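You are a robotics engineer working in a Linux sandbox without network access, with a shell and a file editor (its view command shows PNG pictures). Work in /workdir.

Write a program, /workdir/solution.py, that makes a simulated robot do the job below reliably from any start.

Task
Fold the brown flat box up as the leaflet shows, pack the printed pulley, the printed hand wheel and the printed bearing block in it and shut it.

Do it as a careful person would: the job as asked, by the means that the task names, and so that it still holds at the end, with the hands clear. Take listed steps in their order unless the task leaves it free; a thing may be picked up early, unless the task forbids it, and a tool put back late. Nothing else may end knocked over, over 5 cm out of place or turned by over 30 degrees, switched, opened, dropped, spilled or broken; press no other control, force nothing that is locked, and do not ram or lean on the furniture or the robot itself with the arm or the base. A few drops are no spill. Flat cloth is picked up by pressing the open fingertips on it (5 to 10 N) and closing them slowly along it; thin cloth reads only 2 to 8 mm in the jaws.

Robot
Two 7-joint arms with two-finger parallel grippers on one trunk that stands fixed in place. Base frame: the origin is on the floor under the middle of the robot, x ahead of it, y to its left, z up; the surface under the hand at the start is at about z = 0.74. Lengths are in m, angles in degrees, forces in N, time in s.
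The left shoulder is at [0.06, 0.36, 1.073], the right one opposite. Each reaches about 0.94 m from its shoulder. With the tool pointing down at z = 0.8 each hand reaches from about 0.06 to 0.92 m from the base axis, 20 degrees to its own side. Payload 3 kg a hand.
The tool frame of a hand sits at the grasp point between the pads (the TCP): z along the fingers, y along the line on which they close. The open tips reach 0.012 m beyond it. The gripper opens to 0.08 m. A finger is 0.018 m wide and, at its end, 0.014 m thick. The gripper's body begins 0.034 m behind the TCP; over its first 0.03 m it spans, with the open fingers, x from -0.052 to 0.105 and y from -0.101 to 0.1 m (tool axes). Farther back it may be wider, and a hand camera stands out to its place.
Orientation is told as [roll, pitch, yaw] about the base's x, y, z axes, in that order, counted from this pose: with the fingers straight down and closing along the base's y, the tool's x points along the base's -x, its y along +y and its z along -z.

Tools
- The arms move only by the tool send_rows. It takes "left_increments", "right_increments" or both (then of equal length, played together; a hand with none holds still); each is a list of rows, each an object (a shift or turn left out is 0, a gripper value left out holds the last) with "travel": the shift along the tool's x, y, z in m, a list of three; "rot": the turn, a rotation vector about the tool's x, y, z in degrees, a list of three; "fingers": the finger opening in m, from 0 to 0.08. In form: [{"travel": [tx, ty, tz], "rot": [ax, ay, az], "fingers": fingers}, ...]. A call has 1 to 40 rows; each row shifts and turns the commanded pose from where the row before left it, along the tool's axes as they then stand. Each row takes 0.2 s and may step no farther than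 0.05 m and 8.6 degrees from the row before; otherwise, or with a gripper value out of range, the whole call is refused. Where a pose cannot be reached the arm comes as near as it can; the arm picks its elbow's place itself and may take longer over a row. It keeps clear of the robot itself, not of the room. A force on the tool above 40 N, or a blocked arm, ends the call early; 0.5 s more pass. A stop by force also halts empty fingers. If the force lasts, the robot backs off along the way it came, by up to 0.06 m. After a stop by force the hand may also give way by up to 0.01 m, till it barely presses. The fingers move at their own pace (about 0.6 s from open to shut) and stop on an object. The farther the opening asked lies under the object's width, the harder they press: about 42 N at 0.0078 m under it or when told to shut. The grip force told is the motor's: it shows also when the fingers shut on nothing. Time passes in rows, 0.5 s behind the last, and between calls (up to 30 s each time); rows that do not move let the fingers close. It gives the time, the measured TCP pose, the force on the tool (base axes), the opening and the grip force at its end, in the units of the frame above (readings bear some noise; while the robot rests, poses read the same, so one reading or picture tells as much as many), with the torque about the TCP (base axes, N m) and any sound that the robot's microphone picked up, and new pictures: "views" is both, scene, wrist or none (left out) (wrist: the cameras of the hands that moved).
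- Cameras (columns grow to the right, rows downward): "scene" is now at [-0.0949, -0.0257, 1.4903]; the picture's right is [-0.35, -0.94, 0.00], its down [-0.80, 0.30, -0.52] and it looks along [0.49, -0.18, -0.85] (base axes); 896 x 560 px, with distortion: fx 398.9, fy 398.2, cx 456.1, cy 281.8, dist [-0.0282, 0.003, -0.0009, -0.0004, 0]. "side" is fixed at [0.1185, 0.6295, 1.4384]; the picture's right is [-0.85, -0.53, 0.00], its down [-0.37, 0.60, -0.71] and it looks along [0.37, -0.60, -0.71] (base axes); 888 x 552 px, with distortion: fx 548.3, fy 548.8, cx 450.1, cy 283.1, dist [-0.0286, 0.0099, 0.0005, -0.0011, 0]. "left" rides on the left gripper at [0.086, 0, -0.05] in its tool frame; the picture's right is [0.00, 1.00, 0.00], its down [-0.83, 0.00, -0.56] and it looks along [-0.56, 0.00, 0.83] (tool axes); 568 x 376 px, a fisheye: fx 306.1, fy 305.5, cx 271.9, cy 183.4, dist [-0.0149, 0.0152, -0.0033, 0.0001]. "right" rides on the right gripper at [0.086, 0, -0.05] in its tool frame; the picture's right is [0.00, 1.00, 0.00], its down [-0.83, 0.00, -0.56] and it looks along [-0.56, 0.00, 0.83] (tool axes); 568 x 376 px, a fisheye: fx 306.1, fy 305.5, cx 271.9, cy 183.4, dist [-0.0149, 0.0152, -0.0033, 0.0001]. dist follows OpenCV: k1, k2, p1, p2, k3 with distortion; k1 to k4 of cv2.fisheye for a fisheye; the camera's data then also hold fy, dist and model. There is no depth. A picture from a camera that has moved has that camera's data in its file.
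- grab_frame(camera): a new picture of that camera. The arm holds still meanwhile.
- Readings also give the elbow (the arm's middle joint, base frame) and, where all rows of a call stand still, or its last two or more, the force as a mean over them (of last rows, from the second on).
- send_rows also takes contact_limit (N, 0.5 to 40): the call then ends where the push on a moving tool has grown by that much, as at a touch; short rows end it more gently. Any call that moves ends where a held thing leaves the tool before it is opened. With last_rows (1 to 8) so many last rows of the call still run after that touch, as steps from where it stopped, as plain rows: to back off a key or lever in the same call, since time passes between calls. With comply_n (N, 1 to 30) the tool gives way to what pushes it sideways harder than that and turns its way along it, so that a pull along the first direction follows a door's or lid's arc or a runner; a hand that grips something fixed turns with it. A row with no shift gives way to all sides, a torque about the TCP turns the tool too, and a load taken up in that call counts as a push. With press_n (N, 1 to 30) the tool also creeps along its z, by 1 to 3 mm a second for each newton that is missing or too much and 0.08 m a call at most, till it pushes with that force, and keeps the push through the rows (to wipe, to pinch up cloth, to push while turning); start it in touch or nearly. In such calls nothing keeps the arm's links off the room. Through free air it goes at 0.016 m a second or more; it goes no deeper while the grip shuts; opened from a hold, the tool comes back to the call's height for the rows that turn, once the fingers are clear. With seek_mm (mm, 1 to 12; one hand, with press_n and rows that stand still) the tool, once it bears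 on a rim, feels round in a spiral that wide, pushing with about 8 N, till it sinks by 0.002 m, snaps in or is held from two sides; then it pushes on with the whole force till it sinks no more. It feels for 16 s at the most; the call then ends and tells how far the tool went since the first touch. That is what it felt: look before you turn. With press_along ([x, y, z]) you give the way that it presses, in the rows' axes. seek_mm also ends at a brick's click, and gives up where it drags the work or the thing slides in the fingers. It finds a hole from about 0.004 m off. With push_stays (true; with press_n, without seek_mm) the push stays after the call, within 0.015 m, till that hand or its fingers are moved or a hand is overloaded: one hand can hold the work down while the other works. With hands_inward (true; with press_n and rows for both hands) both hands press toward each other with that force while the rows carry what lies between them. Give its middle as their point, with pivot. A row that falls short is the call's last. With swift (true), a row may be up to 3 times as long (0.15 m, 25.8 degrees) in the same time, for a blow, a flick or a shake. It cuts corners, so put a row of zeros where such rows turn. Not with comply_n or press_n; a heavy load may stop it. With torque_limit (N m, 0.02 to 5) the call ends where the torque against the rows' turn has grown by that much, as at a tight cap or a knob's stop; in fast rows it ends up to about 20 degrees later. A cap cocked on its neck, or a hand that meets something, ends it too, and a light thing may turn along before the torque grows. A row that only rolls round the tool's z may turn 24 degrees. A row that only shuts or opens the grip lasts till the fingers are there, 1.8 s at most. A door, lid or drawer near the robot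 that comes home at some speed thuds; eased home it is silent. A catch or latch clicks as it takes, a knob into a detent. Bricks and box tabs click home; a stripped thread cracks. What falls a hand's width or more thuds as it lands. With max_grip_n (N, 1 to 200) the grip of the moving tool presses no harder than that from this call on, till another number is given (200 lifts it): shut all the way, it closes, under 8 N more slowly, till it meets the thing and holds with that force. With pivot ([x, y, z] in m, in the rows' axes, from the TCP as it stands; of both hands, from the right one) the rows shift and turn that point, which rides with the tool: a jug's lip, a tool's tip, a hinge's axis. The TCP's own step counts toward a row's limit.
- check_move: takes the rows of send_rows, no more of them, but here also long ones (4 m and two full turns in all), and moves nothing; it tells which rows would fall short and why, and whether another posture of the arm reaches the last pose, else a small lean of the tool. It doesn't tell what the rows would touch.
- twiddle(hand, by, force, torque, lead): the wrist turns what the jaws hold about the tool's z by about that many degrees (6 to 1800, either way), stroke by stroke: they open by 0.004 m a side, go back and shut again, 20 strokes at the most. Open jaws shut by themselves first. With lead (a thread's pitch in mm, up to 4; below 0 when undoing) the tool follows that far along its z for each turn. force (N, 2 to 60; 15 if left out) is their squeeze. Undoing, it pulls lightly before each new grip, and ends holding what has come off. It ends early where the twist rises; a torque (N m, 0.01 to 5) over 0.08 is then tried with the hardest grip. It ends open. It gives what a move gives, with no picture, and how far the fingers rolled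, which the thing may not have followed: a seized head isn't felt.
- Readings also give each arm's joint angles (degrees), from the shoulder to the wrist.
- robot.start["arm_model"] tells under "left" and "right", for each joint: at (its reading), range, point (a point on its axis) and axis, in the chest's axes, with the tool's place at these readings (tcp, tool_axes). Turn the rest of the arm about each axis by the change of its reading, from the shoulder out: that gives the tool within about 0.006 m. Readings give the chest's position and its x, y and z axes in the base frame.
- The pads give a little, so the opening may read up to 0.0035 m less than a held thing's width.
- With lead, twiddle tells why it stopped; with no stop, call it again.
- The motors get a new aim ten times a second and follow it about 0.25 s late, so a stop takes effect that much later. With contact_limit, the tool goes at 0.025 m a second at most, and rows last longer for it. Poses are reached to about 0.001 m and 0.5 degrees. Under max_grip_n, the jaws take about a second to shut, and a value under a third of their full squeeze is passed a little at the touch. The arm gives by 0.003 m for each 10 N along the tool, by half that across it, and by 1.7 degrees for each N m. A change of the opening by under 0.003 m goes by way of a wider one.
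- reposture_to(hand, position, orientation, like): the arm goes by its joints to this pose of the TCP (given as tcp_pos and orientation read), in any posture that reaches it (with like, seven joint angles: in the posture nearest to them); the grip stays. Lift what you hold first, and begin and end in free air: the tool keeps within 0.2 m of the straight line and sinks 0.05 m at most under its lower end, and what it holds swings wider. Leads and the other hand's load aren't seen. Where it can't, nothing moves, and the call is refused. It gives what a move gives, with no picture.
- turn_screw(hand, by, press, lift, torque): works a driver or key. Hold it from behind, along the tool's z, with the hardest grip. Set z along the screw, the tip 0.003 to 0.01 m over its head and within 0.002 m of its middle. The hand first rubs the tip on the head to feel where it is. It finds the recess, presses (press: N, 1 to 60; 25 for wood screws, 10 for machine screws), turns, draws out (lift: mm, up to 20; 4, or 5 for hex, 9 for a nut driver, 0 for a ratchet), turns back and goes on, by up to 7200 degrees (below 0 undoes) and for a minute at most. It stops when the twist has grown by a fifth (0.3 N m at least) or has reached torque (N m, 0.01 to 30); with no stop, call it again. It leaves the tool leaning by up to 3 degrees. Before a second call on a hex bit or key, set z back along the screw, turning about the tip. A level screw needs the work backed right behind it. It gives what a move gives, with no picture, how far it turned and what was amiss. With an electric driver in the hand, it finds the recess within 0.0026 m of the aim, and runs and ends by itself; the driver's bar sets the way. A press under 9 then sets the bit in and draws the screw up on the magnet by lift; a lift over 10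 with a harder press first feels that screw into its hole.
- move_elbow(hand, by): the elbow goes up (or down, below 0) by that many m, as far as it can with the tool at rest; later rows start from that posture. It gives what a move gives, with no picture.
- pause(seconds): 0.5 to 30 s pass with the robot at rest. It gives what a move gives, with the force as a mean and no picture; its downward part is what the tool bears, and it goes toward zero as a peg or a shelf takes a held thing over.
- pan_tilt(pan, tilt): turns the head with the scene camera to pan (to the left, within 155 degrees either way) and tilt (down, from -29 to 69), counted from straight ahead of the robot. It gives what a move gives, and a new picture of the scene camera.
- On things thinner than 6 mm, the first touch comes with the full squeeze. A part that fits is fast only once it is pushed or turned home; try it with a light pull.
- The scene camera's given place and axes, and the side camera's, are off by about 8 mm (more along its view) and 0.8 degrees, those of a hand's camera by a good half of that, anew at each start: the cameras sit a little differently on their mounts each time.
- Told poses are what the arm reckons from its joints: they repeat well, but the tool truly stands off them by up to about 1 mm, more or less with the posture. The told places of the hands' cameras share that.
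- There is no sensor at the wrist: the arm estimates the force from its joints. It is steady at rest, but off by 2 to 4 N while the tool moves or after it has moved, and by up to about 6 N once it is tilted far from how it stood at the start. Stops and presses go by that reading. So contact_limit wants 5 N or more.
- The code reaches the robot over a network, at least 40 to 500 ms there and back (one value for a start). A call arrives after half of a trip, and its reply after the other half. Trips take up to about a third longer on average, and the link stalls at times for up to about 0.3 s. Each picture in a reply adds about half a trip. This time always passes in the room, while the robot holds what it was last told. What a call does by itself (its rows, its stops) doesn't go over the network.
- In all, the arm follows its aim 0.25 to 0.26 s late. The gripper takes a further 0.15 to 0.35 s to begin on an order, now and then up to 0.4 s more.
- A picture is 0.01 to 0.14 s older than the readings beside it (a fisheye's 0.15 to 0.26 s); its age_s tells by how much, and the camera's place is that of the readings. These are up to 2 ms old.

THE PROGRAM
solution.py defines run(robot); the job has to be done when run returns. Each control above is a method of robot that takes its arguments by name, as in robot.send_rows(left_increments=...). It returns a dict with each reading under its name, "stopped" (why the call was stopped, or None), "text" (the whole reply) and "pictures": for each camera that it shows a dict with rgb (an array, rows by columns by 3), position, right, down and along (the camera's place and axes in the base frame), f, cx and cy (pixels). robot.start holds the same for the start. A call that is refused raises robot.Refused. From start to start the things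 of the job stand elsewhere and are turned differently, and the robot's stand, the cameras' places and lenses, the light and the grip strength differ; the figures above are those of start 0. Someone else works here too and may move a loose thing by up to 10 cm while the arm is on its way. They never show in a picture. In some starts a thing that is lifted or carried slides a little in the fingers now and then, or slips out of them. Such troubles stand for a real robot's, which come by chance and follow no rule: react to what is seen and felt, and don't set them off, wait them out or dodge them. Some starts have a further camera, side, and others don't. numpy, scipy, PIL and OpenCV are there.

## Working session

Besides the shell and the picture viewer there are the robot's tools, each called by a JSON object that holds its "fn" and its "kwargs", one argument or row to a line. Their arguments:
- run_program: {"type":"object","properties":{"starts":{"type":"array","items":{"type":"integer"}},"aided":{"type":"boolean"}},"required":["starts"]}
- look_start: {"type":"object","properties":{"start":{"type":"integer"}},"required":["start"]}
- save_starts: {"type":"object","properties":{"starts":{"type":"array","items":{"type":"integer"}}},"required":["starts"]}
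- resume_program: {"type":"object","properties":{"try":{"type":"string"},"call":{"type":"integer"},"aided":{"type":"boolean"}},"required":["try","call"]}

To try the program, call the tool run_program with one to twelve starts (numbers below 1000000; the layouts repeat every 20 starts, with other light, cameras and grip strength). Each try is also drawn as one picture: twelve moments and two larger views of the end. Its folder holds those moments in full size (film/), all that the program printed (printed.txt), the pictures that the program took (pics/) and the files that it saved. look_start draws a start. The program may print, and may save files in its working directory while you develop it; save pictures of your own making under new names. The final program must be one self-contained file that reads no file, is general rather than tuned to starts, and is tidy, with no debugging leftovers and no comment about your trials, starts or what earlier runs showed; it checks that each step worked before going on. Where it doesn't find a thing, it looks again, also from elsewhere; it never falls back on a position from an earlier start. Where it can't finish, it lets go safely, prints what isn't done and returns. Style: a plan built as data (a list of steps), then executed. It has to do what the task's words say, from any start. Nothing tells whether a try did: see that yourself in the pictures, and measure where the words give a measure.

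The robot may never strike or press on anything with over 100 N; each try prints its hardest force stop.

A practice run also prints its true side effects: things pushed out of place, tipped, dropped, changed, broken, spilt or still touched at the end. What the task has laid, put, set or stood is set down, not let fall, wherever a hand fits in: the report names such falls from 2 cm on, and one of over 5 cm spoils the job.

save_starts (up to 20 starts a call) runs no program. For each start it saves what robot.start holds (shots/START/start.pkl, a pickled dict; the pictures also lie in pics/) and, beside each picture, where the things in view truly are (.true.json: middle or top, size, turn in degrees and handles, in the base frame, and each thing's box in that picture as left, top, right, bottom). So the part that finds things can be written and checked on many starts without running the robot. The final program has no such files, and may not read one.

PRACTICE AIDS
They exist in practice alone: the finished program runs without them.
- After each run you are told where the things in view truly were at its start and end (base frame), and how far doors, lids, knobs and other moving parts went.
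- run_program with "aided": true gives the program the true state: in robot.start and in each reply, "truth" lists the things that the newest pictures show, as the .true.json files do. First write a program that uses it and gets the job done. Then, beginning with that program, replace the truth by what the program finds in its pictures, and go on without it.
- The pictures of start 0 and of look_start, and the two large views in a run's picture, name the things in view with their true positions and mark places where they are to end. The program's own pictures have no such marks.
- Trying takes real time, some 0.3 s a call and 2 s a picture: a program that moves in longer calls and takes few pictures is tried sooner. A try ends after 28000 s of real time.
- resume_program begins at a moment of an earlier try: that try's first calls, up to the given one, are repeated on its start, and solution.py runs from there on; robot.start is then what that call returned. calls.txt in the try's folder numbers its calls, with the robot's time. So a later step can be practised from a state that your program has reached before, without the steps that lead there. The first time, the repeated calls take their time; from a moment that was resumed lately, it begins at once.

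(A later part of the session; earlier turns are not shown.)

```bash
cd /workdir && ls dev && cat dev/build.sh && wc -l dev/core.py dev/vision.py dev/steps.py dev/plan.py && cat dev/core.py
```

```text
both.py
build.sh
cam.py
clr.py
core.py
core_v3.py
core_v4.py
core_v5.py
core_v6.py
core_v7.py
ctrl.npy
dbg.py
dbg_v3.py
dry.py
e1.py
e2.py
e3.py
e4.py
e5.py
e6.py
e7.py
e8.py
e9.py
fake.py
faults.py
fitk.py
fitprobe.py
fitprobe2.py
fitprobe3.py
keyposes.py
kin.py
layouts.txt
lib0.py
lib1.py
m0.png
m1.png
montage.py
pairs.py
plan.py
plan_v5.py
plan_v6.py
plan_v7.py
shots.py
show.sh
steps.py
steps_v1.py
steps_v2.py
steps_v3.py
steps_v4.py
steps_v5.py
steps_v6.py
steps_v7.py
t_all.py
t_fake.py
t_fake2.py
t_look.py
t_trace.py
vis.py
vision.py
vision_v4.py
vision_v5.py
vision_v6.py
vision_v7.py
x1.py
#!/bin/bash
# build.sh final | build.sh dev [UNTIL [RUN:CALL ...]] : dev = with logging; RUN:CALL = moments that may be resumed (RUN like 049_start22)
cd /workdir
if [ "$1" = final ]; then cat dev/core.py dev/vision.py dev/steps.py dev/plan.py > solution.py; python3 -m py_compile solution.py; exit; fi
shift
python3 - "$@" > /tmp/head.py <<'P'
import sys,json,glob,os,re
print()
if sys.argv[1:] and sys.argv[1]: print('UNTIL=%s'%sys.argv[1])
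if os.environ.get('TRIES'): print('ATTEMPTS=%s'%os.environ['TRIES'])
S=[]
for a in sys.argv[2:]:
    run,call=a.split(':'); call=int(call); d=glob.glob('runs/%s*'%run)[0]
    st=[j for j in map(json.loads,open(d+'/state.jsonl')) if j['call']<=call][-1]
    m=re.search(r'^-- %d \w+ \n(.*?)(?=^-- |\Z)'%call,open(d+'/text.txt').read(),re.S|re.M); c=m and re.search(r'clock: ([\d.]+)',m.group(1))
    k=call
    while not c:
        k-=1; c=re.search(r'^-- %d \w+ \nclock: ([\d.]+)'%k,open(d+'/text.txt').read(),re.M)
    S.append((float(c.group(1)),call,st))
print('STATES=%r'%S)
P
cat dev/core.py dev/vision.py dev/steps.py dev/plan.py /tmp/head.py dev/dbg.py $EXTRA > solution.py; python3 -m py_compile solution.py
  181 dev/core.py
  340 dev/vision.py
  793 dev/steps.py
   48 dev/plan.py
 1362 total
"""Folds a flat mailer box up with two arms, packs three printed parts in it and shuts it."""
import re
from collections import namedtuple

import cv2
import numpy as np
from scipy.spatial.transform import Rotation

HANDS = ('left', 'right')
TOOL_DOWN = np.diag([-1.0, 1.0, -1.0])
TIP_AHEAD = 0.012           # finger ends beyond the TCP
FINGER_Y = 0.0135           # pad to the outer face of a finger's end
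FINGER_X = 0.009            # half a finger's width
TABLE_Z = 0.74
SHOULDER = {'left': np.array([0.06, 0.36]), 'right': np.array([0.06, -0.36])}


class Trouble(Exception):
    """A step did not come out as it should."""


def sind(a):
    return np.sin(np.radians(a))


def cosd(a):
    return np.cos(np.radians(a))


def turn2(a):
    return np.array([[cosd(a), -sind(a)], [sind(a), cosd(a)]])


def wrap(a):
    return (a + 180.0) % 360.0 - 180.0


# ---------------------------------------------------------------- poses
# A pose is [x, y, z, yaw, lean_x, lean_y, jaws]: the middle of the finger ends, the turn about the
# vertical, the way the wrist leans (degrees) and the opening.

def pose(x, y, z, yaw, lean=(0, 0), jaws=0.0):
    return np.array([x, y, z, yaw, lean[0], lean[1], jaws], float)


def axes_of(p):
    lean = Rotation.from_rotvec(np.radians([-p[5], p[4], 0.0]))
    return (lean * Rotation.from_euler('z', p[3], degrees=True)).as_matrix() @ TOOL_DOWN


def corner_drop(p):
    """How far the lowest corner of the fingers lies under their middle."""
    R = axes_of(p)
    return FINGER_X * abs(R[2, 0]) + (FINGER_Y + p[6] / 2) * abs(R[2, 1])


def raised(p, dz):
    return p + np.array([0, 0, dz, 0, 0, 0, 0])


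def changed(p, **parts):
    q = np.array(p, float)
    for name, value in parts.items():
        q[dict(x=0, y=1, z=2, yaw=3, lean=slice(4, 6), jaws=6)[name]] = value
    return q


class Frame:
    """A place and a turn on the table."""

    def __init__(self, x, y, yaw):
        self.xy, self.yaw = np.array([x, y], float), float(yaw)

    def point(self, xy):
        return self.xy + np.asarray(xy, float) @ turn2(self.yaw).T

    def local(self, xy):
        return (np.asarray(xy, float) - self.xy) @ turn2(self.yaw)

    def out(self, p):
        return np.r_[self.point(p[:2]), p[2] + TABLE_Z, p[3] + self.yaw, turn2(self.yaw) @ p[4:6], p[6]]

    def into(self, p):
        return np.r_[self.local(p[:2]), p[2] - TABLE_Z, p[3] - self.yaw, p[4:6] @ turn2(self.yaw), p[6]]


class Arms:
    """Moves both hands along lists of poses and keeps track of what they were told."""

    def __init__(self, robot):
        self.robot, self.last, self.clicks, self.undone = robot, robot.start, 0, {}
        self.aim = {hand: pose(0, 0, 0, 0, jaws=self.last[hand + '_gripper_width']) for hand in HANDS}
        for hand in HANDS:
            self.aim[hand][3] = {'left': -75, 'right': 90}[hand]
            self.settle(hand)

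    def take(self, reply):
        self.last = reply
        self.clicks += str(reply.get('heard')).count('click')

    def measured(self, hand):
        Q = Rotation.from_euler('xyz', self.last[hand + '_orientation'], degrees=True).as_matrix()
        up = Q[:, 2]
        slant = np.hypot(up[0], up[1])
        lean = up[:2] / max(slant, 1e-9) * np.degrees(np.arctan2(slant, up[2]))
        Z = Rotation.from_rotvec(np.radians([lean[1], -lean[0], 0.0])).as_matrix() @ Q
        yaw = self.aim[hand][3] + wrap(np.degrees(np.arctan2(Z[1, 0], Z[0, 0])) - self.aim[hand][3])
        return np.r_[np.array(self.last[hand + '_tcp_pos']) - TIP_AHEAD * up, yaw, lean, self.width(hand)]

    def width(self, hand):
        return self.last[hand + '_gripper_width']

    def force(self, hand):
        return np.array(self.last[hand + '_ft_force'])

    def give(self, hand, force):
        """How far the arm yields to a force on the tool."""
        radial = self.aim[hand][:2] - SHOULDER[hand]
        radial /= np.linalg.norm(radial)
        along, up = force[:2] @ radial, force[2]
        return 1e-3 * np.r_[0.33 * force[:2] + radial * (0.13 * along + 0.17 * up), 0.39 * up + 0.17 * along]

    def settle(self, hand):
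        """Takes the measured pose as the commanded one."""
        self.aim[hand] = changed(self.measured(hand), jaws=self.aim[hand][6])

    def rows(self, hand, goal, step, turn):
        """The rows that take a hand's aim to a pose."""
        now, count = self.aim[hand], 1
        while True:
            way = np.linspace(now, goal, count + 1)
            axes = [axes_of(p) for p in way]
            tcps = [p[:3] - TIP_AHEAD * R[:, 2] for p, R in zip(way, axes)]
            shifts = [R.T @ (b - a) for R, a, b in zip(axes, tcps, tcps[1:])]
            turns = [Rotation.from_matrix(A.T @ B).as_rotvec(degrees=True) for A, B in zip(axes, axes[1:])]
            over = max(np.linalg.norm(shifts, axis=1).max() / step, np.linalg.norm(turns, axis=1).max() / turn,
                       abs(goal[3] - now[3]) / count / turn)
            if over <= 1.001:
                break
            count = max(count + 1, int(count * over))
        self.aim[hand] = np.array(goal, float)
        return [{'travel': shift.tolist(), 'rot': rot.tolist(), 'fingers': float(np.clip(goal[6], 0, 0.08))}
                for shift, rot in zip(shifts, turns)]

    def move(self, ways, step=0.04, turn=8.0, **options):
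        """Plays {hand: [poses]}; tells why it stopped, or None. After a stop, `undone` holds what each hand had before it."""
        legs = {hand: [self.rows(hand, goal, step, turn) for goal in poses] for hand, poses in ways.items()}
        rows = {hand: sum(leg, []) for hand, leg in legs.items()}
        count = max(map(len, rows.values()))
        for first in range(0, count, 40):
            part = {hand + '_increments': (r + [{}] * (count - len(r)))[first:first + 40] for hand, r in rows.items()}
            self.take(self.robot.send_rows(**part, **options))
            stopped = self.last['stopped']
            if stopped:
                played = first + int((re.findall(r'row (\d+)', stopped) + [40])[0]) - 1
                self.undone = {hand: [self.aim[hand]] for hand in HANDS}
                for hand, leg in legs.items():
                    done = np.searchsorted(np.cumsum([len(r) for r in leg[:-1]]), played)
                    self.undone[hand] = list(ways[hand][done:])
                for hand in ways if self.touched() else HANDS:
                    self.settle(hand)
                return stopped

    def touched(self):
        """Whether the last move ended at a touch that was asked for."""
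        return 'as was asked' in (self.last['stopped'] or '')

    def reposture(self, hand, goal, like):
        """Goes to a pose by the joints, in the posture nearest to the given one."""
        R = axes_of(goal)
        angles = Rotation.from_matrix(R @ TOOL_DOWN).as_euler('xyz', degrees=True)
        self.last = self.robot.reposture_to(hand=hand, position=(goal[:3] - TIP_AHEAD * R[:, 2]).tolist(),
                                            orientation=angles.tolist(), like=list(like))
        self.aim[hand] = changed(goal, jaws=self.aim[hand][6])
        self.settle(hand)

    def joints(self, hand):
        return np.array(self.last[hand + '_joint angles'])

    def pause(self, seconds):
        self.take(self.robot.pause(seconds=seconds))
```

```bash
cd /workdir && cat dev/plan.py
```

```text
# ---------------------------------------------------------------- the plan

# A step's action and its check are each a method of the job, followed by its arguments.
Step = namedtuple('Step', 'name action check')
PLAN = [
    Step('find the flat box', (Job.survey,), (Job.found,)),
    Step('fold the near side up', (Job.fold_side, 'near'), (Job.stands, 'near side', 86, 76)),
    Step('make room for the far side', (Job.slide, 'side'), (Job.in_place, 'side')),
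    Step('fold the far side up', (Job.fold_side, 'far'), (Job.stands, 'far side', 86, 76)),
    Step('make room for the ears', (Job.slide, 'ears'), (Job.in_place, 'ears')),
    *[Step(f'fold the {where} {end} ear in', (Job.fold_ear, where, end), (Job.stands, f'{where} {end} ear', 88, 65))
      for end in ALONG for where in ACROSS],
    Step('raise the front wall', (Job.raise_front,), (Job.front_raised,)),
    Step('roll the front wall over and lock it', (Job.roll_front,), (Job.front_locked,)),
    *[Step(f'pack the {name}', (Job.pack, name), (Job.packed, name)) for name in PARTS],
    Step('make room for the wings', (Job.slide, 'wings'), (Job.in_place, 'wings')),
    Step('fold the far wing in', (Job.fold_far_wing,), (Job.stands, 'far wing', 92, 83)),
    Step('fold the near wing in', (Job.fold_near_wing,), (Job.stands, 'near wing', 92, 83)),
    Step('make room for the lid', (Job.slide, 'lid'), (Job.in_place, 'lid')),
    Step('fold the flap in', (Job.fold_flap,), (Job.stands, 'flap', 64, 52)),
    Step('raise the back wall and shut the lid', (Job.shut,), (Job.is_shut,)),
]
ATTEMPTS = 5


def attempt(job, step, *tasks):
    """Runs tasks up to the first trouble, after which the hands let go; gives the last one's answer."""
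    try:
        return [method(job, *arguments) for method, *arguments in tasks][-1]
    except (Trouble, job.robot.Refused) as trouble:
        print(f'{step.name}: {trouble}')
        job.let_go()


def run(robot):
    job = Job(robot)
    for number, step in enumerate(PLAN):
        for _ in range(ATTEMPTS):
            attempt(job, step, (Job.keep_in_place,), step.action)
            if attempt(job, step, step.check):
                break
        else:
            job.let_go()
            print('Not done:', '; '.join(left.name for left in PLAN[number:]))
            return
    print('The box is folded, packed and shut.')
```

```bash
cd /workdir && sed -n 1,420p dev/steps.py
```

```text
# ---------------------------------------------------------------- the hands, in the box's frame

CLEAR = 0.13                # finger ends at this height pass over the walls
REST = {'left': pose(0.55, 0.5, 0.96, -90), 'right': pose(0.55, -0.3, 0.96, 90)}
POSTURE = {'left': [-55, 1, 39, 133, 0, 46, -106], 'right': [-12, -1, 19, 136, 0, 45, -83]}
AWAY = {'left': 1, 'right': -1}
OTHER = {'left': 'right', 'right': 'left'}


class Panel:
    """A flat panel as one finger works on it: `crease` is the point of its crease in line with the finger."""

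    def __init__(self, crease, outward, length, yaw, face=FINGER_Y):
        self.crease, self.outward = np.array(crease, float), np.array(outward, float)
        self.length, self.yaw, self.face = length, yaw, face

    def finger(self, out, up, lean=(0, 0)):
        """The hand with its foremost lower edge so far out from the crease and so high."""
        p = pose(*(self.crease + self.outward * (out + self.face)), up, self.yaw, lean)
        return raised(p, corner_drop(p))


class Hands:
    """Moves and touches that the steps are made of."""

    def __init__(self, robot):
        self.robot, self.arms, self.box, self.gripper = robot, Arms(robot), Frame(0, 0, 0), None

    def at(self, hand):
        return self.box.into(self.arms.aim[hand])

    def reached(self, hand):
        return self.box.into(self.arms.measured(hand))

    def lag(self, hand):
        return (self.reached(hand) - self.at(hand))[:3]

    def felt(self, hand):
        force = self.arms.force(hand)
        return np.r_[force[:2] @ turn2(self.box.yaw), force[2]]

    def go(self, step=0.04, turn=8.0, options=None, **ways):
        """Moves hands along poses; tells whether a touch that was asked for ended the move.

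        A jolt, or a thing that leaves the jaws, stops both hands; they take up their work again slowly, after a jolt only once."""
        ways, options, jolts = {hand: [self.box.out(p) for p in poses] for hand, poses in ways.items()}, options or {}, 0
        for _ in range(4):
            stopped = self.arms.move(ways, step, turn, **options)
            if 'out of reach' in self.arms.last['text']:
                raise Trouble('a pose is out of reach')
            if not stopped or self.arms.touched():
                return bool(stopped)
            jolts += 'left the tool' not in stopped
            if jolts > 1:
                break
            undone, step = self.arms.undone, min(step, 0.008)
            for hand in set(HANDS) - set(ways):
                self.arms.move({hand: undone[hand]}, 0.004)
            ways = {hand: undone[hand] for hand in ways}
        raise Trouble(f'a move was cut short: {stopped}')

    def over(self, hand, goal, height=CLEAR):
        """The way up, across and down to a pose."""
        now, top = self.at(hand), max(height, goal[2])
        return [changed(now, z=max(now[2], top)), changed(goal, z=top), goal]

    def easy_yaw(self, hand, yaw):
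        """Of a yaw and its opposite, the one nearer to the middle of the wrist's range, as the arm stands."""
        middle = self.at(hand)[3] - AWAY[hand] * (self.arms.joints(hand)[6] + 45)
        return middle + (yaw - middle + 90) % 180 - 90

    def rest(self, *hands):
        """Takes hands up and out of the way, and their arms back to the usual posture."""
        ways = {hand: [changed(self.at(hand), z=max(CLEAR, self.at(hand)[2])), self.box.into(REST[hand])]
                for hand in hands if np.abs(self.arms.aim[hand] - REST[hand]).max() > 1e-6}
        if ways:
            self.go(**ways)
        self.gripper = None
        for hand in ways:
            if np.abs(self.arms.joints(hand) - POSTURE[hand]).max() > 12 or np.abs(self.lag(hand)).max() > 0.003:
                self.arms.reposture(hand, REST[hand], POSTURE[hand])

    def let_go(self):
        """Sets down what a hand carries, opens what grips, and draws both hands up."""
        for hand in HANDS:
            self.arms.settle(hand)
            gripping = hand == self.gripper and self.arms.width(hand) - self.at(hand)[6] > 0.0012
            if gripping and self.arms.width(hand) > 0.03:
                self.arms.move({hand: [self.box.out(changed(self.at(hand), z=0.01))]}, contact_limit=7)
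            if gripping:
                self.arms.move({hand: [changed(self.arms.aim[hand], jaws=min(0.08, self.arms.width(hand) + 0.045))]},
                               max_grip_n=200)
        self.arms.move({hand: [raised(self.arms.aim[hand], np.clip(0.2 - self.at(hand)[2], 0.01, 0.13))] for hand in HANDS}, step=0.015)

    def loaded(self, hand, p, force):
        """Where to aim so that the hand stands at p while this force acts on it."""
        R = turn2(self.box.yaw)
        give = self.arms.give(hand, np.r_[R @ force[:2], force[2]])
        return p - np.r_[give[:2] @ R, give[2], 0, 0, 0, 0]

    def pin(self, hand, spot, drag=(0, 0), newtons=26, level=CARD, hover=0.002):
        """Presses the card on the table and keeps on pressing; drags on it against the other hand's push."""
        want = np.r_[-np.array(drag, float), newtons]
        self.arms.settle(hand)
        self.go(**{hand: [changed(spot, z=level + corner_drop(spot) + hover)]}, step=0.02)
        idle, touch = self.felt(hand), changed(spot, z=level + 0.5 * corner_drop(spot))
        way = [touch, self.loaded(hand, touch, 0.8 * want)]
        for _ in range(4):
            self.go(**{hand: way}, step=0.004)
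            lack = want - (self.felt(hand) - idle)
            if np.abs(lack).max() < 3:
                return
            way = [self.loaded(hand, way[-1], np.clip(lack, -9, 9))]
        if abs(lack[2]) > 7:
            raise Trouble('the card could not be held down')

    def feel_floor(self, hand, panel):
        """A height just clear of the table, from a light touch on the flat panel."""
        spot = panel.finger(panel.length - 0.012, 0)
        self.go(**{hand: [changed(spot, z=self.at(hand)[2]), changed(spot, z=CARD + 0.003)]}, step=0.015)
        self.arms.settle(hand)
        for depth in (0.0015, 0.003, 0.0045):
            self.go(**{hand: [changed(spot, z=CARD - depth)]}, step=0.0015)
            top = self.reached(hand)[2]
            if top - (CARD - depth) > 0.0012:
                self.go(**{hand: [changed(spot, z=0.008)]})
                return top - CARD + 0.0009
        raise Trouble('no card under the fingers')

    def feel_rim(self, hand, panel, floor):
        """Comes down beside a panel and in until it touches; tells how far out its rim is."""
        outside = panel.length + 0.005
        self.go(**{hand: [panel.finger(outside, np.clip(self.at(hand)[2], 0.008, 0.04)), panel.finger(outside, floor + 0.0015)]},
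                step=0.015)
        self.arms.settle(hand)
        self.go(**{hand: [panel.finger(outside, floor)]}, step=0.001)
        idle = self.felt(hand)
        for out in panel.length - np.arange(0, 0.0121, 0.002):
            self.go(**{hand: [panel.finger(out, floor)]}, step=0.0015)
            lag = self.lag(hand)[:2] @ panel.outward
            if lag / 0.0004 + (self.felt(hand) - idle)[:2] @ panel.outward > 5.5:
                return out + lag
        raise Trouble('the rim of a panel was not felt')

    def bears(self, hand, panel):
        """Whether a panel holds the hand back from moving inward."""
        return (self.lag(hand) / 0.0004 + self.felt(hand))[:2] @ panel.outward > 3

    def lift_panel(self, hand, panel, floor, top=34, bite=11, hold=0):
        """Lifts a flat panel by friction on its rim, so that it keeps a small angle; tells how far off its rim lay."""
        for lower in (0, 0.0002, 0.0003, 0.0003, 0.0004, 0.0004):
            shift = self.feel_rim(hand, panel, floor - lower) - panel.length
            way = []
            for a in np.linspace(0, top, 7):
                p = panel.finger(shift + panel.length * cosd(a), floor - lower + panel.length * sind(a))
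                way.append(self.loaded(hand, p, np.r_[panel.outward * bite, -0.25 * bite * (a > 0)]))
            self.go(**{hand: way}, step=0.0025)
            held = self.bears(hand, panel)
            if held and hold:
                self.arms.pause(hold)
            self.go(**{hand: [panel.finger(panel.length + 0.008, panel.length * sind(top))]}, step=0.015)
            if held:
                return shift
        raise Trouble('a panel could not be lifted')

    def sweep_panel(self, hand, panel, floor, top, reach, lean=(0, 0), start=10, hold=6, firmly=False):
        """Pushes a lifted panel over and holds it there until the crease has set; `firmly` presses it to its stop."""
        L = panel.length
        shift = self.feel_rim(hand, panel, floor) - L * cosd(start) if start < 20 else 0
        if abs(shift) > 0.008:
            raise Trouble('a panel is not where it was')
        way = []
        for a in np.linspace(start, top, int((top - start) / 10) + 2):
            if a < 90:
                out, up = L * cosd(a) + CARD / 2 * sind(a), np.clip(L * sind(a) - 0.008, floor + 0.001, reach)
                if start >= 20:
                    up = min(up, np.interp(a, [55, 88], [0.012, reach]))
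                force = np.r_[panel.outward * np.interp(a, [20, 60], [10, 6]), np.interp(a, [20, 70], [-2, 0])]
            else:
                out, up = reach * cosd(a) + CARD / 2 * sind(a), CARD / 2 + reach * sind(a) - CARD / 2 * cosd(a)
                out -= firmly * np.interp(a, [100, top], [0, 0.005])
                force = 0.2 / reach * np.r_[panel.outward * sind(a), -cosd(a)]
            p = panel.finger(shift + out, up, np.array(lean) * np.interp(out, [0.01, 0.035], [1, 0]))
            way.append((a, self.loaded(hand, p, force)))
        self.go(**{hand: [p for a, p in way]}, step=0.007)
        for _ in range(4 * firmly):
            if self.lag(hand)[2] < 0.005:
                self.go(**{hand: [raised(self.at(hand), -0.0025)]}, step=0.0025)
        self.arms.pause(hold)
        self.go(**{hand: [way[-1][1]]}, step=0.003)
        self.go(**{hand: [p for a, p in way[::-1] if a >= 70] + [panel.finger(L + 0.008, reach + 0.005)]}, step=0.015)

    def start_panel(self, hand, panel, top, reach, lean=(0, 0), hold=2):
        """Folds a panel that lies flat."""
        self.go(**{hand: [panel.finger(panel.length + 0.006, 0.04)]})
        floor = self.feel_floor(hand, panel)
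        self.lift_panel(hand, panel, floor)
        self.sweep_panel(hand, panel, floor, top, reach, lean, hold=hold)

    def finish_panel(self, hand, panel, top, reach, lean, **how):
        """Folds on a panel that stands up a little."""
        self.go(**{hand: [panel.finger(panel.length + 0.008, 0.04), panel.finger(panel.length + 0.008, 0.01)]})
        self.sweep_panel(hand, panel, 0.004, top, reach, lean, start=25, **how)


# ---------------------------------------------------------------- looking

HEAD_AIMS = ((8, 52), (25, 45), (-15, 52))
VIEW_HEIGHT, VIEW_LEAN, VIEW_REACH, VIEW_LIMIT = 0.18, 22, 0.68, (0.8, 0.32)


class Eyes(Hands):
    """Keeps the box's place and the angles of its panels up to date."""

    def __init__(self, robot):
        super().__init__(robot)
        self.angles, self.mounts = {}, {camera: np.zeros(6) for camera in MOUNT_SPREAD}
        self.scene, self.table, self.head, self.lost = None, None, None, False

    def picture(self, camera):
        around = (0.5, 0.1)
        if camera != 'scene':
            around = self.arms.aim[camera][:2]
            self.arms.pause(0.5)
        return Picture(camera, self.robot.grab_frame(camera=camera)['pictures'][camera], self.mounts, around)

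    def view(self, target, yaw=0):
        """A picture from the right hand's camera, looking down on a place on the table from as near as it reaches."""
        ahead = turn2(yaw) @ (1, 0)
        tips = np.minimum(target + 0.027 * ahead, VIEW_LIMIT)
        wrist = tips + 0.11 * ahead - SHOULDER['right']
        back = wrist * min(0, VIEW_REACH / np.linalg.norm(wrist) - 1)
        goal = pose(*(tips + 0.45 * back), TABLE_Z + VIEW_HEIGHT, yaw, VIEW_LEAN * ahead + 110 * back, 0.08)
        self.go(right=self.over('right', self.box.into(goal)))
        return self.picture('right')

    def expect_unmoved(self):
        """Raises if card or a part shows where the last look had bare table."""
        scene = self.picture('scene')
        fresh = np.max([scene.card()] + [6 * scene.shade(part) for part in PARTS.values()], axis=0) * self.scene.bare()
        if cv2.morphologyEx(fresh, cv2.MORPH_OPEN, np.ones((2, 2), np.uint8)).sum() > 80:
            raise Trouble('something on the table has been moved')

    def approach(self, **goals):
        """Brings hands over their work, and makes sure that all still lies as it did."""
        self.go(**{hand: self.over(hand, goal) for hand, goal in goals.items()})
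        self.expect_unmoved()

    def scan(self, near, reach, turn, shapes, calibrate=False):
        """Finds the box with the scene camera, which turns elsewhere if it must."""
        self.rest(*HANDS)
        for aim in sorted(HEAD_AIMS, key=lambda aim: aim != self.head):
            if aim != self.head:
                self.head = aim
                self.arms.take(self.robot.pan_tilt(pan=aim[0], tilt=aim[1]))
            self.scene = self.picture('scene')
            box, shape = search_box(self.scene, near, reach, turn, self.angles, shapes)
            box, _, _ = fit_box([self.scene], box, {**self.angles, **shape}, dict.fromkeys(shape, 12), calibrate, (0.03, 0.02, 0.012, 0.006))
            box, angles, share = recognise([self.scene], box, self.angles, shapes)
            if share > 0.5:
                return box, angles
        raise Trouble('the box was not found')

    def survey(self):
        """Finds the flat box, and corrects the cameras' mounts by its outline."""
        box, _ = self.scan(Frame(0.55, 0.1, 0), 0.5, 180, [{}], calibrate=True)
        box.yaw = wrap(box.yaw)
        pictures = [self.scene] + [self.view(box.point((0, 0.04)), yaw) for yaw in (180, 90, 0)]
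        self.rest('right')
        self.expect_unmoved()
        self.box, _, share = fit_box(pictures, box, {}, {}, True)
        if share < 0.5:
            raise Trouble('the pictures of the box do not agree')
        self.table = Table(self.scene, self.box, {})

    def found(self):
        return self.table is not None

    def look(self, shapes=({},), at=0.0):
        """Looks at the box anew. `shapes` are the angles that the last step may have left, the likeliest first.

        The hand's camera takes a closer look at this place along the box, unless that is None."""
        reach, turn = (0.3, 60) if self.lost else (0.15, 25)
        self.lost = True
        box, angles = self.scan(self.box, reach, turn, shapes)
        if at is not None:
            pictures = [self.scene, self.view(box.point((0, at)))]
            self.rest('right')
            self.expect_unmoved()
            box, angles, share = recognise(pictures, box, self.angles, shapes)
            if share < 0.5:
                raise Trouble('the pictures of the box do not agree')
        self.box, self.angles, self.lost = box, angles, False
        self.table = Table(self.scene, box, angles)

    def stands(self, name, usual, least):
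        """Looks whether a panel stays folded up by at least this angle."""
        self.look([{name: a} for a in sorted(range(0, 111, 10), key=lambda a: abs(a - usual))],
                  at=np.mean(PANELS[name][3], axis=0)[1])
        return self.angles[name] >= least


# ---------------------------------------------------------------- the steps

# Where the box is best laid for a stretch of the work, between which bounds the arms can do that work, and which
# rectangles (x, y to x, y in the box's frame) want free table.
Stage = namedtuple('Stage', 'best low high room')
STAGES = {'side': Stage((0.46, 0.12), (0.36, 0.02), (0.5, 0.28), [(-0.075, -0.15, 0.24, 0.2), (-0.075, -0.2, 0.09, 0.31)]),
          'ears': Stage((0.46, 0.12), (0.39, 0.02), (0.5, 0.24), [(-0.075, -0.15, 0.17, 0.31), (-0.075, -0.2, 0.09, 0.31)]),
          'wings': Stage((0.47, -0.07), (0.36, -0.09), (0.49, 0.0), [(-0.075, 0.15, 0.23, 0.36), (-0.075, -0.13, 0.11, 0.15)]),
          'lid': Stage((0.47, -0.07), (0.42, -0.09), (0.49, 0.0), [(-0.075, -0.19, 0.14, 0.4)])}
LID_REACH = FLAP_Y - END_Y
GRIP_Z = 0.01
FRONT_ROOM = (-0.022, -0.245), (0.024, -0.1)
FLOOR_HOLD = pose(-0.035, 0.048, 0.03, -90, (12, 8))


class Job(Eyes):
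    def __init__(self, robot):
        super().__init__(robot)
        self.stage, self.goals, self.curled = None, [], False

    def place_for(self, stage):
        """The place with the most room, also between the front wall and the parts that still lie about."""
        best, low, high, room = STAGES[stage]
        room = [Grid(r[:2], r[2:], 0.005).xy for r in room]
        about = [place.xy for name, place in self.table.parts.items() if not self.holds(name)]

        def cost(xy):
            lack = sum(1 - ROOM.read(self.table.top, xy + points).mean() for points in room)
            return 30 * lack + 10 * crowding(np.reshape(about, (-1, 2)) - xy).sum() + np.linalg.norm(xy - best)

        return Frame(*min(Grid(low, np.add(high, 0.001), 0.01).xy.reshape(-1, 2), key=cost), 0)

    def lies_at(self, goal, within=0.02, degrees=7):
        return np.linalg.norm(self.box.xy - goal.xy) < within and abs(wrap(self.box.yaw - goal.yaw)) < degrees

    def keep_in_place(self):
        """Slides the box back if it has strayed, unless the lid leans over it."""
        if self.lost:
            raise Trouble('the place of the box is not known')
        if self.goals and not self.lies_at(self.goals[-1], 0.045, 13) and self.opening() > 120:
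            self.slide(self.stage)
            self.look()

    def slide(self, stage):
        """Takes the box by its near side and slides it to its place, turning it where it is farthest from its neighbours."""
        goal, angle = self.place_for(stage), self.angles['near side']
        self.stage, self.goals = stage, self.goals * (stage == self.stage) + [goal]
        if self.lies_at(goal):
            return
        turning = min(self.box.xy[0], goal.xy[0]), max(self.box.xy[1], goal.xy[1])
        way = [(*self.box.xy, self.box.yaw), (*turning, self.box.yaw), (*turning, goal.yaw), (*goal.xy, goal.yaw)]
        self.make_way(np.vstack([rim[0, :, :2] for a, b in zip(way, way[1:]) for place in np.linspace(a, b, 20)
                                 for rim in folded(Frame(*place), self.angles).values()]))
        grip = pose(-SIDE_X - 0.032 * cosd(angle), -0.03, CARD / 2 + 0.032 * sind(angle), 90, (angle - 90, 0), 0.035)
        above = grip + np.array([-0.05 * cosd(angle), 0, 0.05, 0, 0, 0, 0])
        self.approach(right=above)
        self.go(right=[grip], step=0.02)
        self.grip_card('right', changed(grip, jaws=0))
        self.go(right=[self.box.into(Frame(*place).out(changed(grip, jaws=0))) for place in way[1:]], step=0.012, turn=3)
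        self.box = goal
        self.go(right=[grip])
        self.go(right=[above])

    def in_place(self, stage):
        """Whether the box lies where a new look would have it, or where a second look has sent it."""
        self.look()
        return any(map(self.lies_at, [self.place_for(stage)] + self.goals[1:] * (stage == self.stage)))

    def make_way(self, points):
        """Sets aside the parts that lie at these points of the table, where the box or a hand is to go."""
        for name in PARTS:
            if name in self.table.parts and not self.holds(name) and self.table.gap(points, name) < -0.004:
                self.carry(name, self.spot_aside(name, points), 0)
                self.look(at=None)
                if name in self.table.parts and self.table.gap(points, name) < -0.004:
                    raise Trouble(f'the {name} still lies in the way')

    def keep_free(self, low, high):
        """Makes way for a hand in a rectangle of the box's frame."""
        self.make_way(self.box.point(Grid(np.minimum(low, high), np.maximum(low, high), 0.004).xy.reshape(-1, 2)))

    def grip_card(self, hand, grip, thickness=CARD):
        self.gripper = hand
        self.go(**{hand: [grip]}, step=0.004)
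        if not -0.002 < self.arms.width(hand) - thickness < 0.003:
            raise Trouble('the jaws did not close on the card as they should')

    def fold_side(self, where):
        sx, hand = ACROSS[where], {'near': 'right', 'far': 'left'}[where]
        s, holder = AWAY[hand], OTHER[hand]
        hold = pose(-sx * 0.025, -s * 0.045, 0.03, 0, (-sx * 12, -s * 18))
        middle, end = (Panel((sx * SIDE_X, s * y), (sx, 0), SIDE_L, -s * 90) for y in (0.018, 0.066))
        self.keep_free((sx * 0.13, -0.09), (sx * 0.195, 0.09))
        self.approach(**{holder: hold, hand: changed(middle.finger(SIDE_L + 0.006, 0.1), y=s * 0.05)})
        self.pin(holder, hold, (sx * 4, 0))
        if self.angles.get(where + ' side', 0) < 25:
            self.start_panel(hand, middle, 66, 0.036)
        self.finish_panel(hand, end, 140, 0.041, (0, s * 11), hold=9, firmly=True)

    def fold_ear(self, where, end):
        """Takes an ear in the jaws and turns it about its crease."""
        sx, sy, side, top = ACROSS[where], ALONG[end], self.angles[where + ' side'], 152
        hand = 'left' if (where, end) == ('far', 'back') else 'right'
        hold = pose(0, -0.17, 0.03, 90, jaws=0.07) if hand == 'left' else pose(0.055, 0.295, 0.03, -90, (15, 12))
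        up, out = np.array([sx * cosd(side), 0, sind(side)]), np.array([sx * sind(side), 0, -cosd(side)])
        root = np.array([sx * SIDE_X, sy * SIDE_Y, CARD / 2]) + 0.03 * up
        self.go(**{OTHER[hand]: self.over(OTHER[hand], hold),
                   hand: self.over(hand, pose(*root[:2], CLEAR, self.at(hand)[3], jaws=0.03))})
        first = self.easy_yaw(hand, 90 + sx * sy * top / 2) - sx * sy * top / 2

        def grip(a, jaws, lift=0.0):
            p = root + 0.045 * (np.array([0, sy * cosd(a), 0]) - out * sind(a)) + lift * up
            return pose(*p, first + sx * sy * a, (sx * (90 - side), 0), jaws)

        start = max(0, self.angles.get(f'{where} {end} ear', 0))
        self.approach(**{hand: grip(start, 0.03, 0.05)})
```

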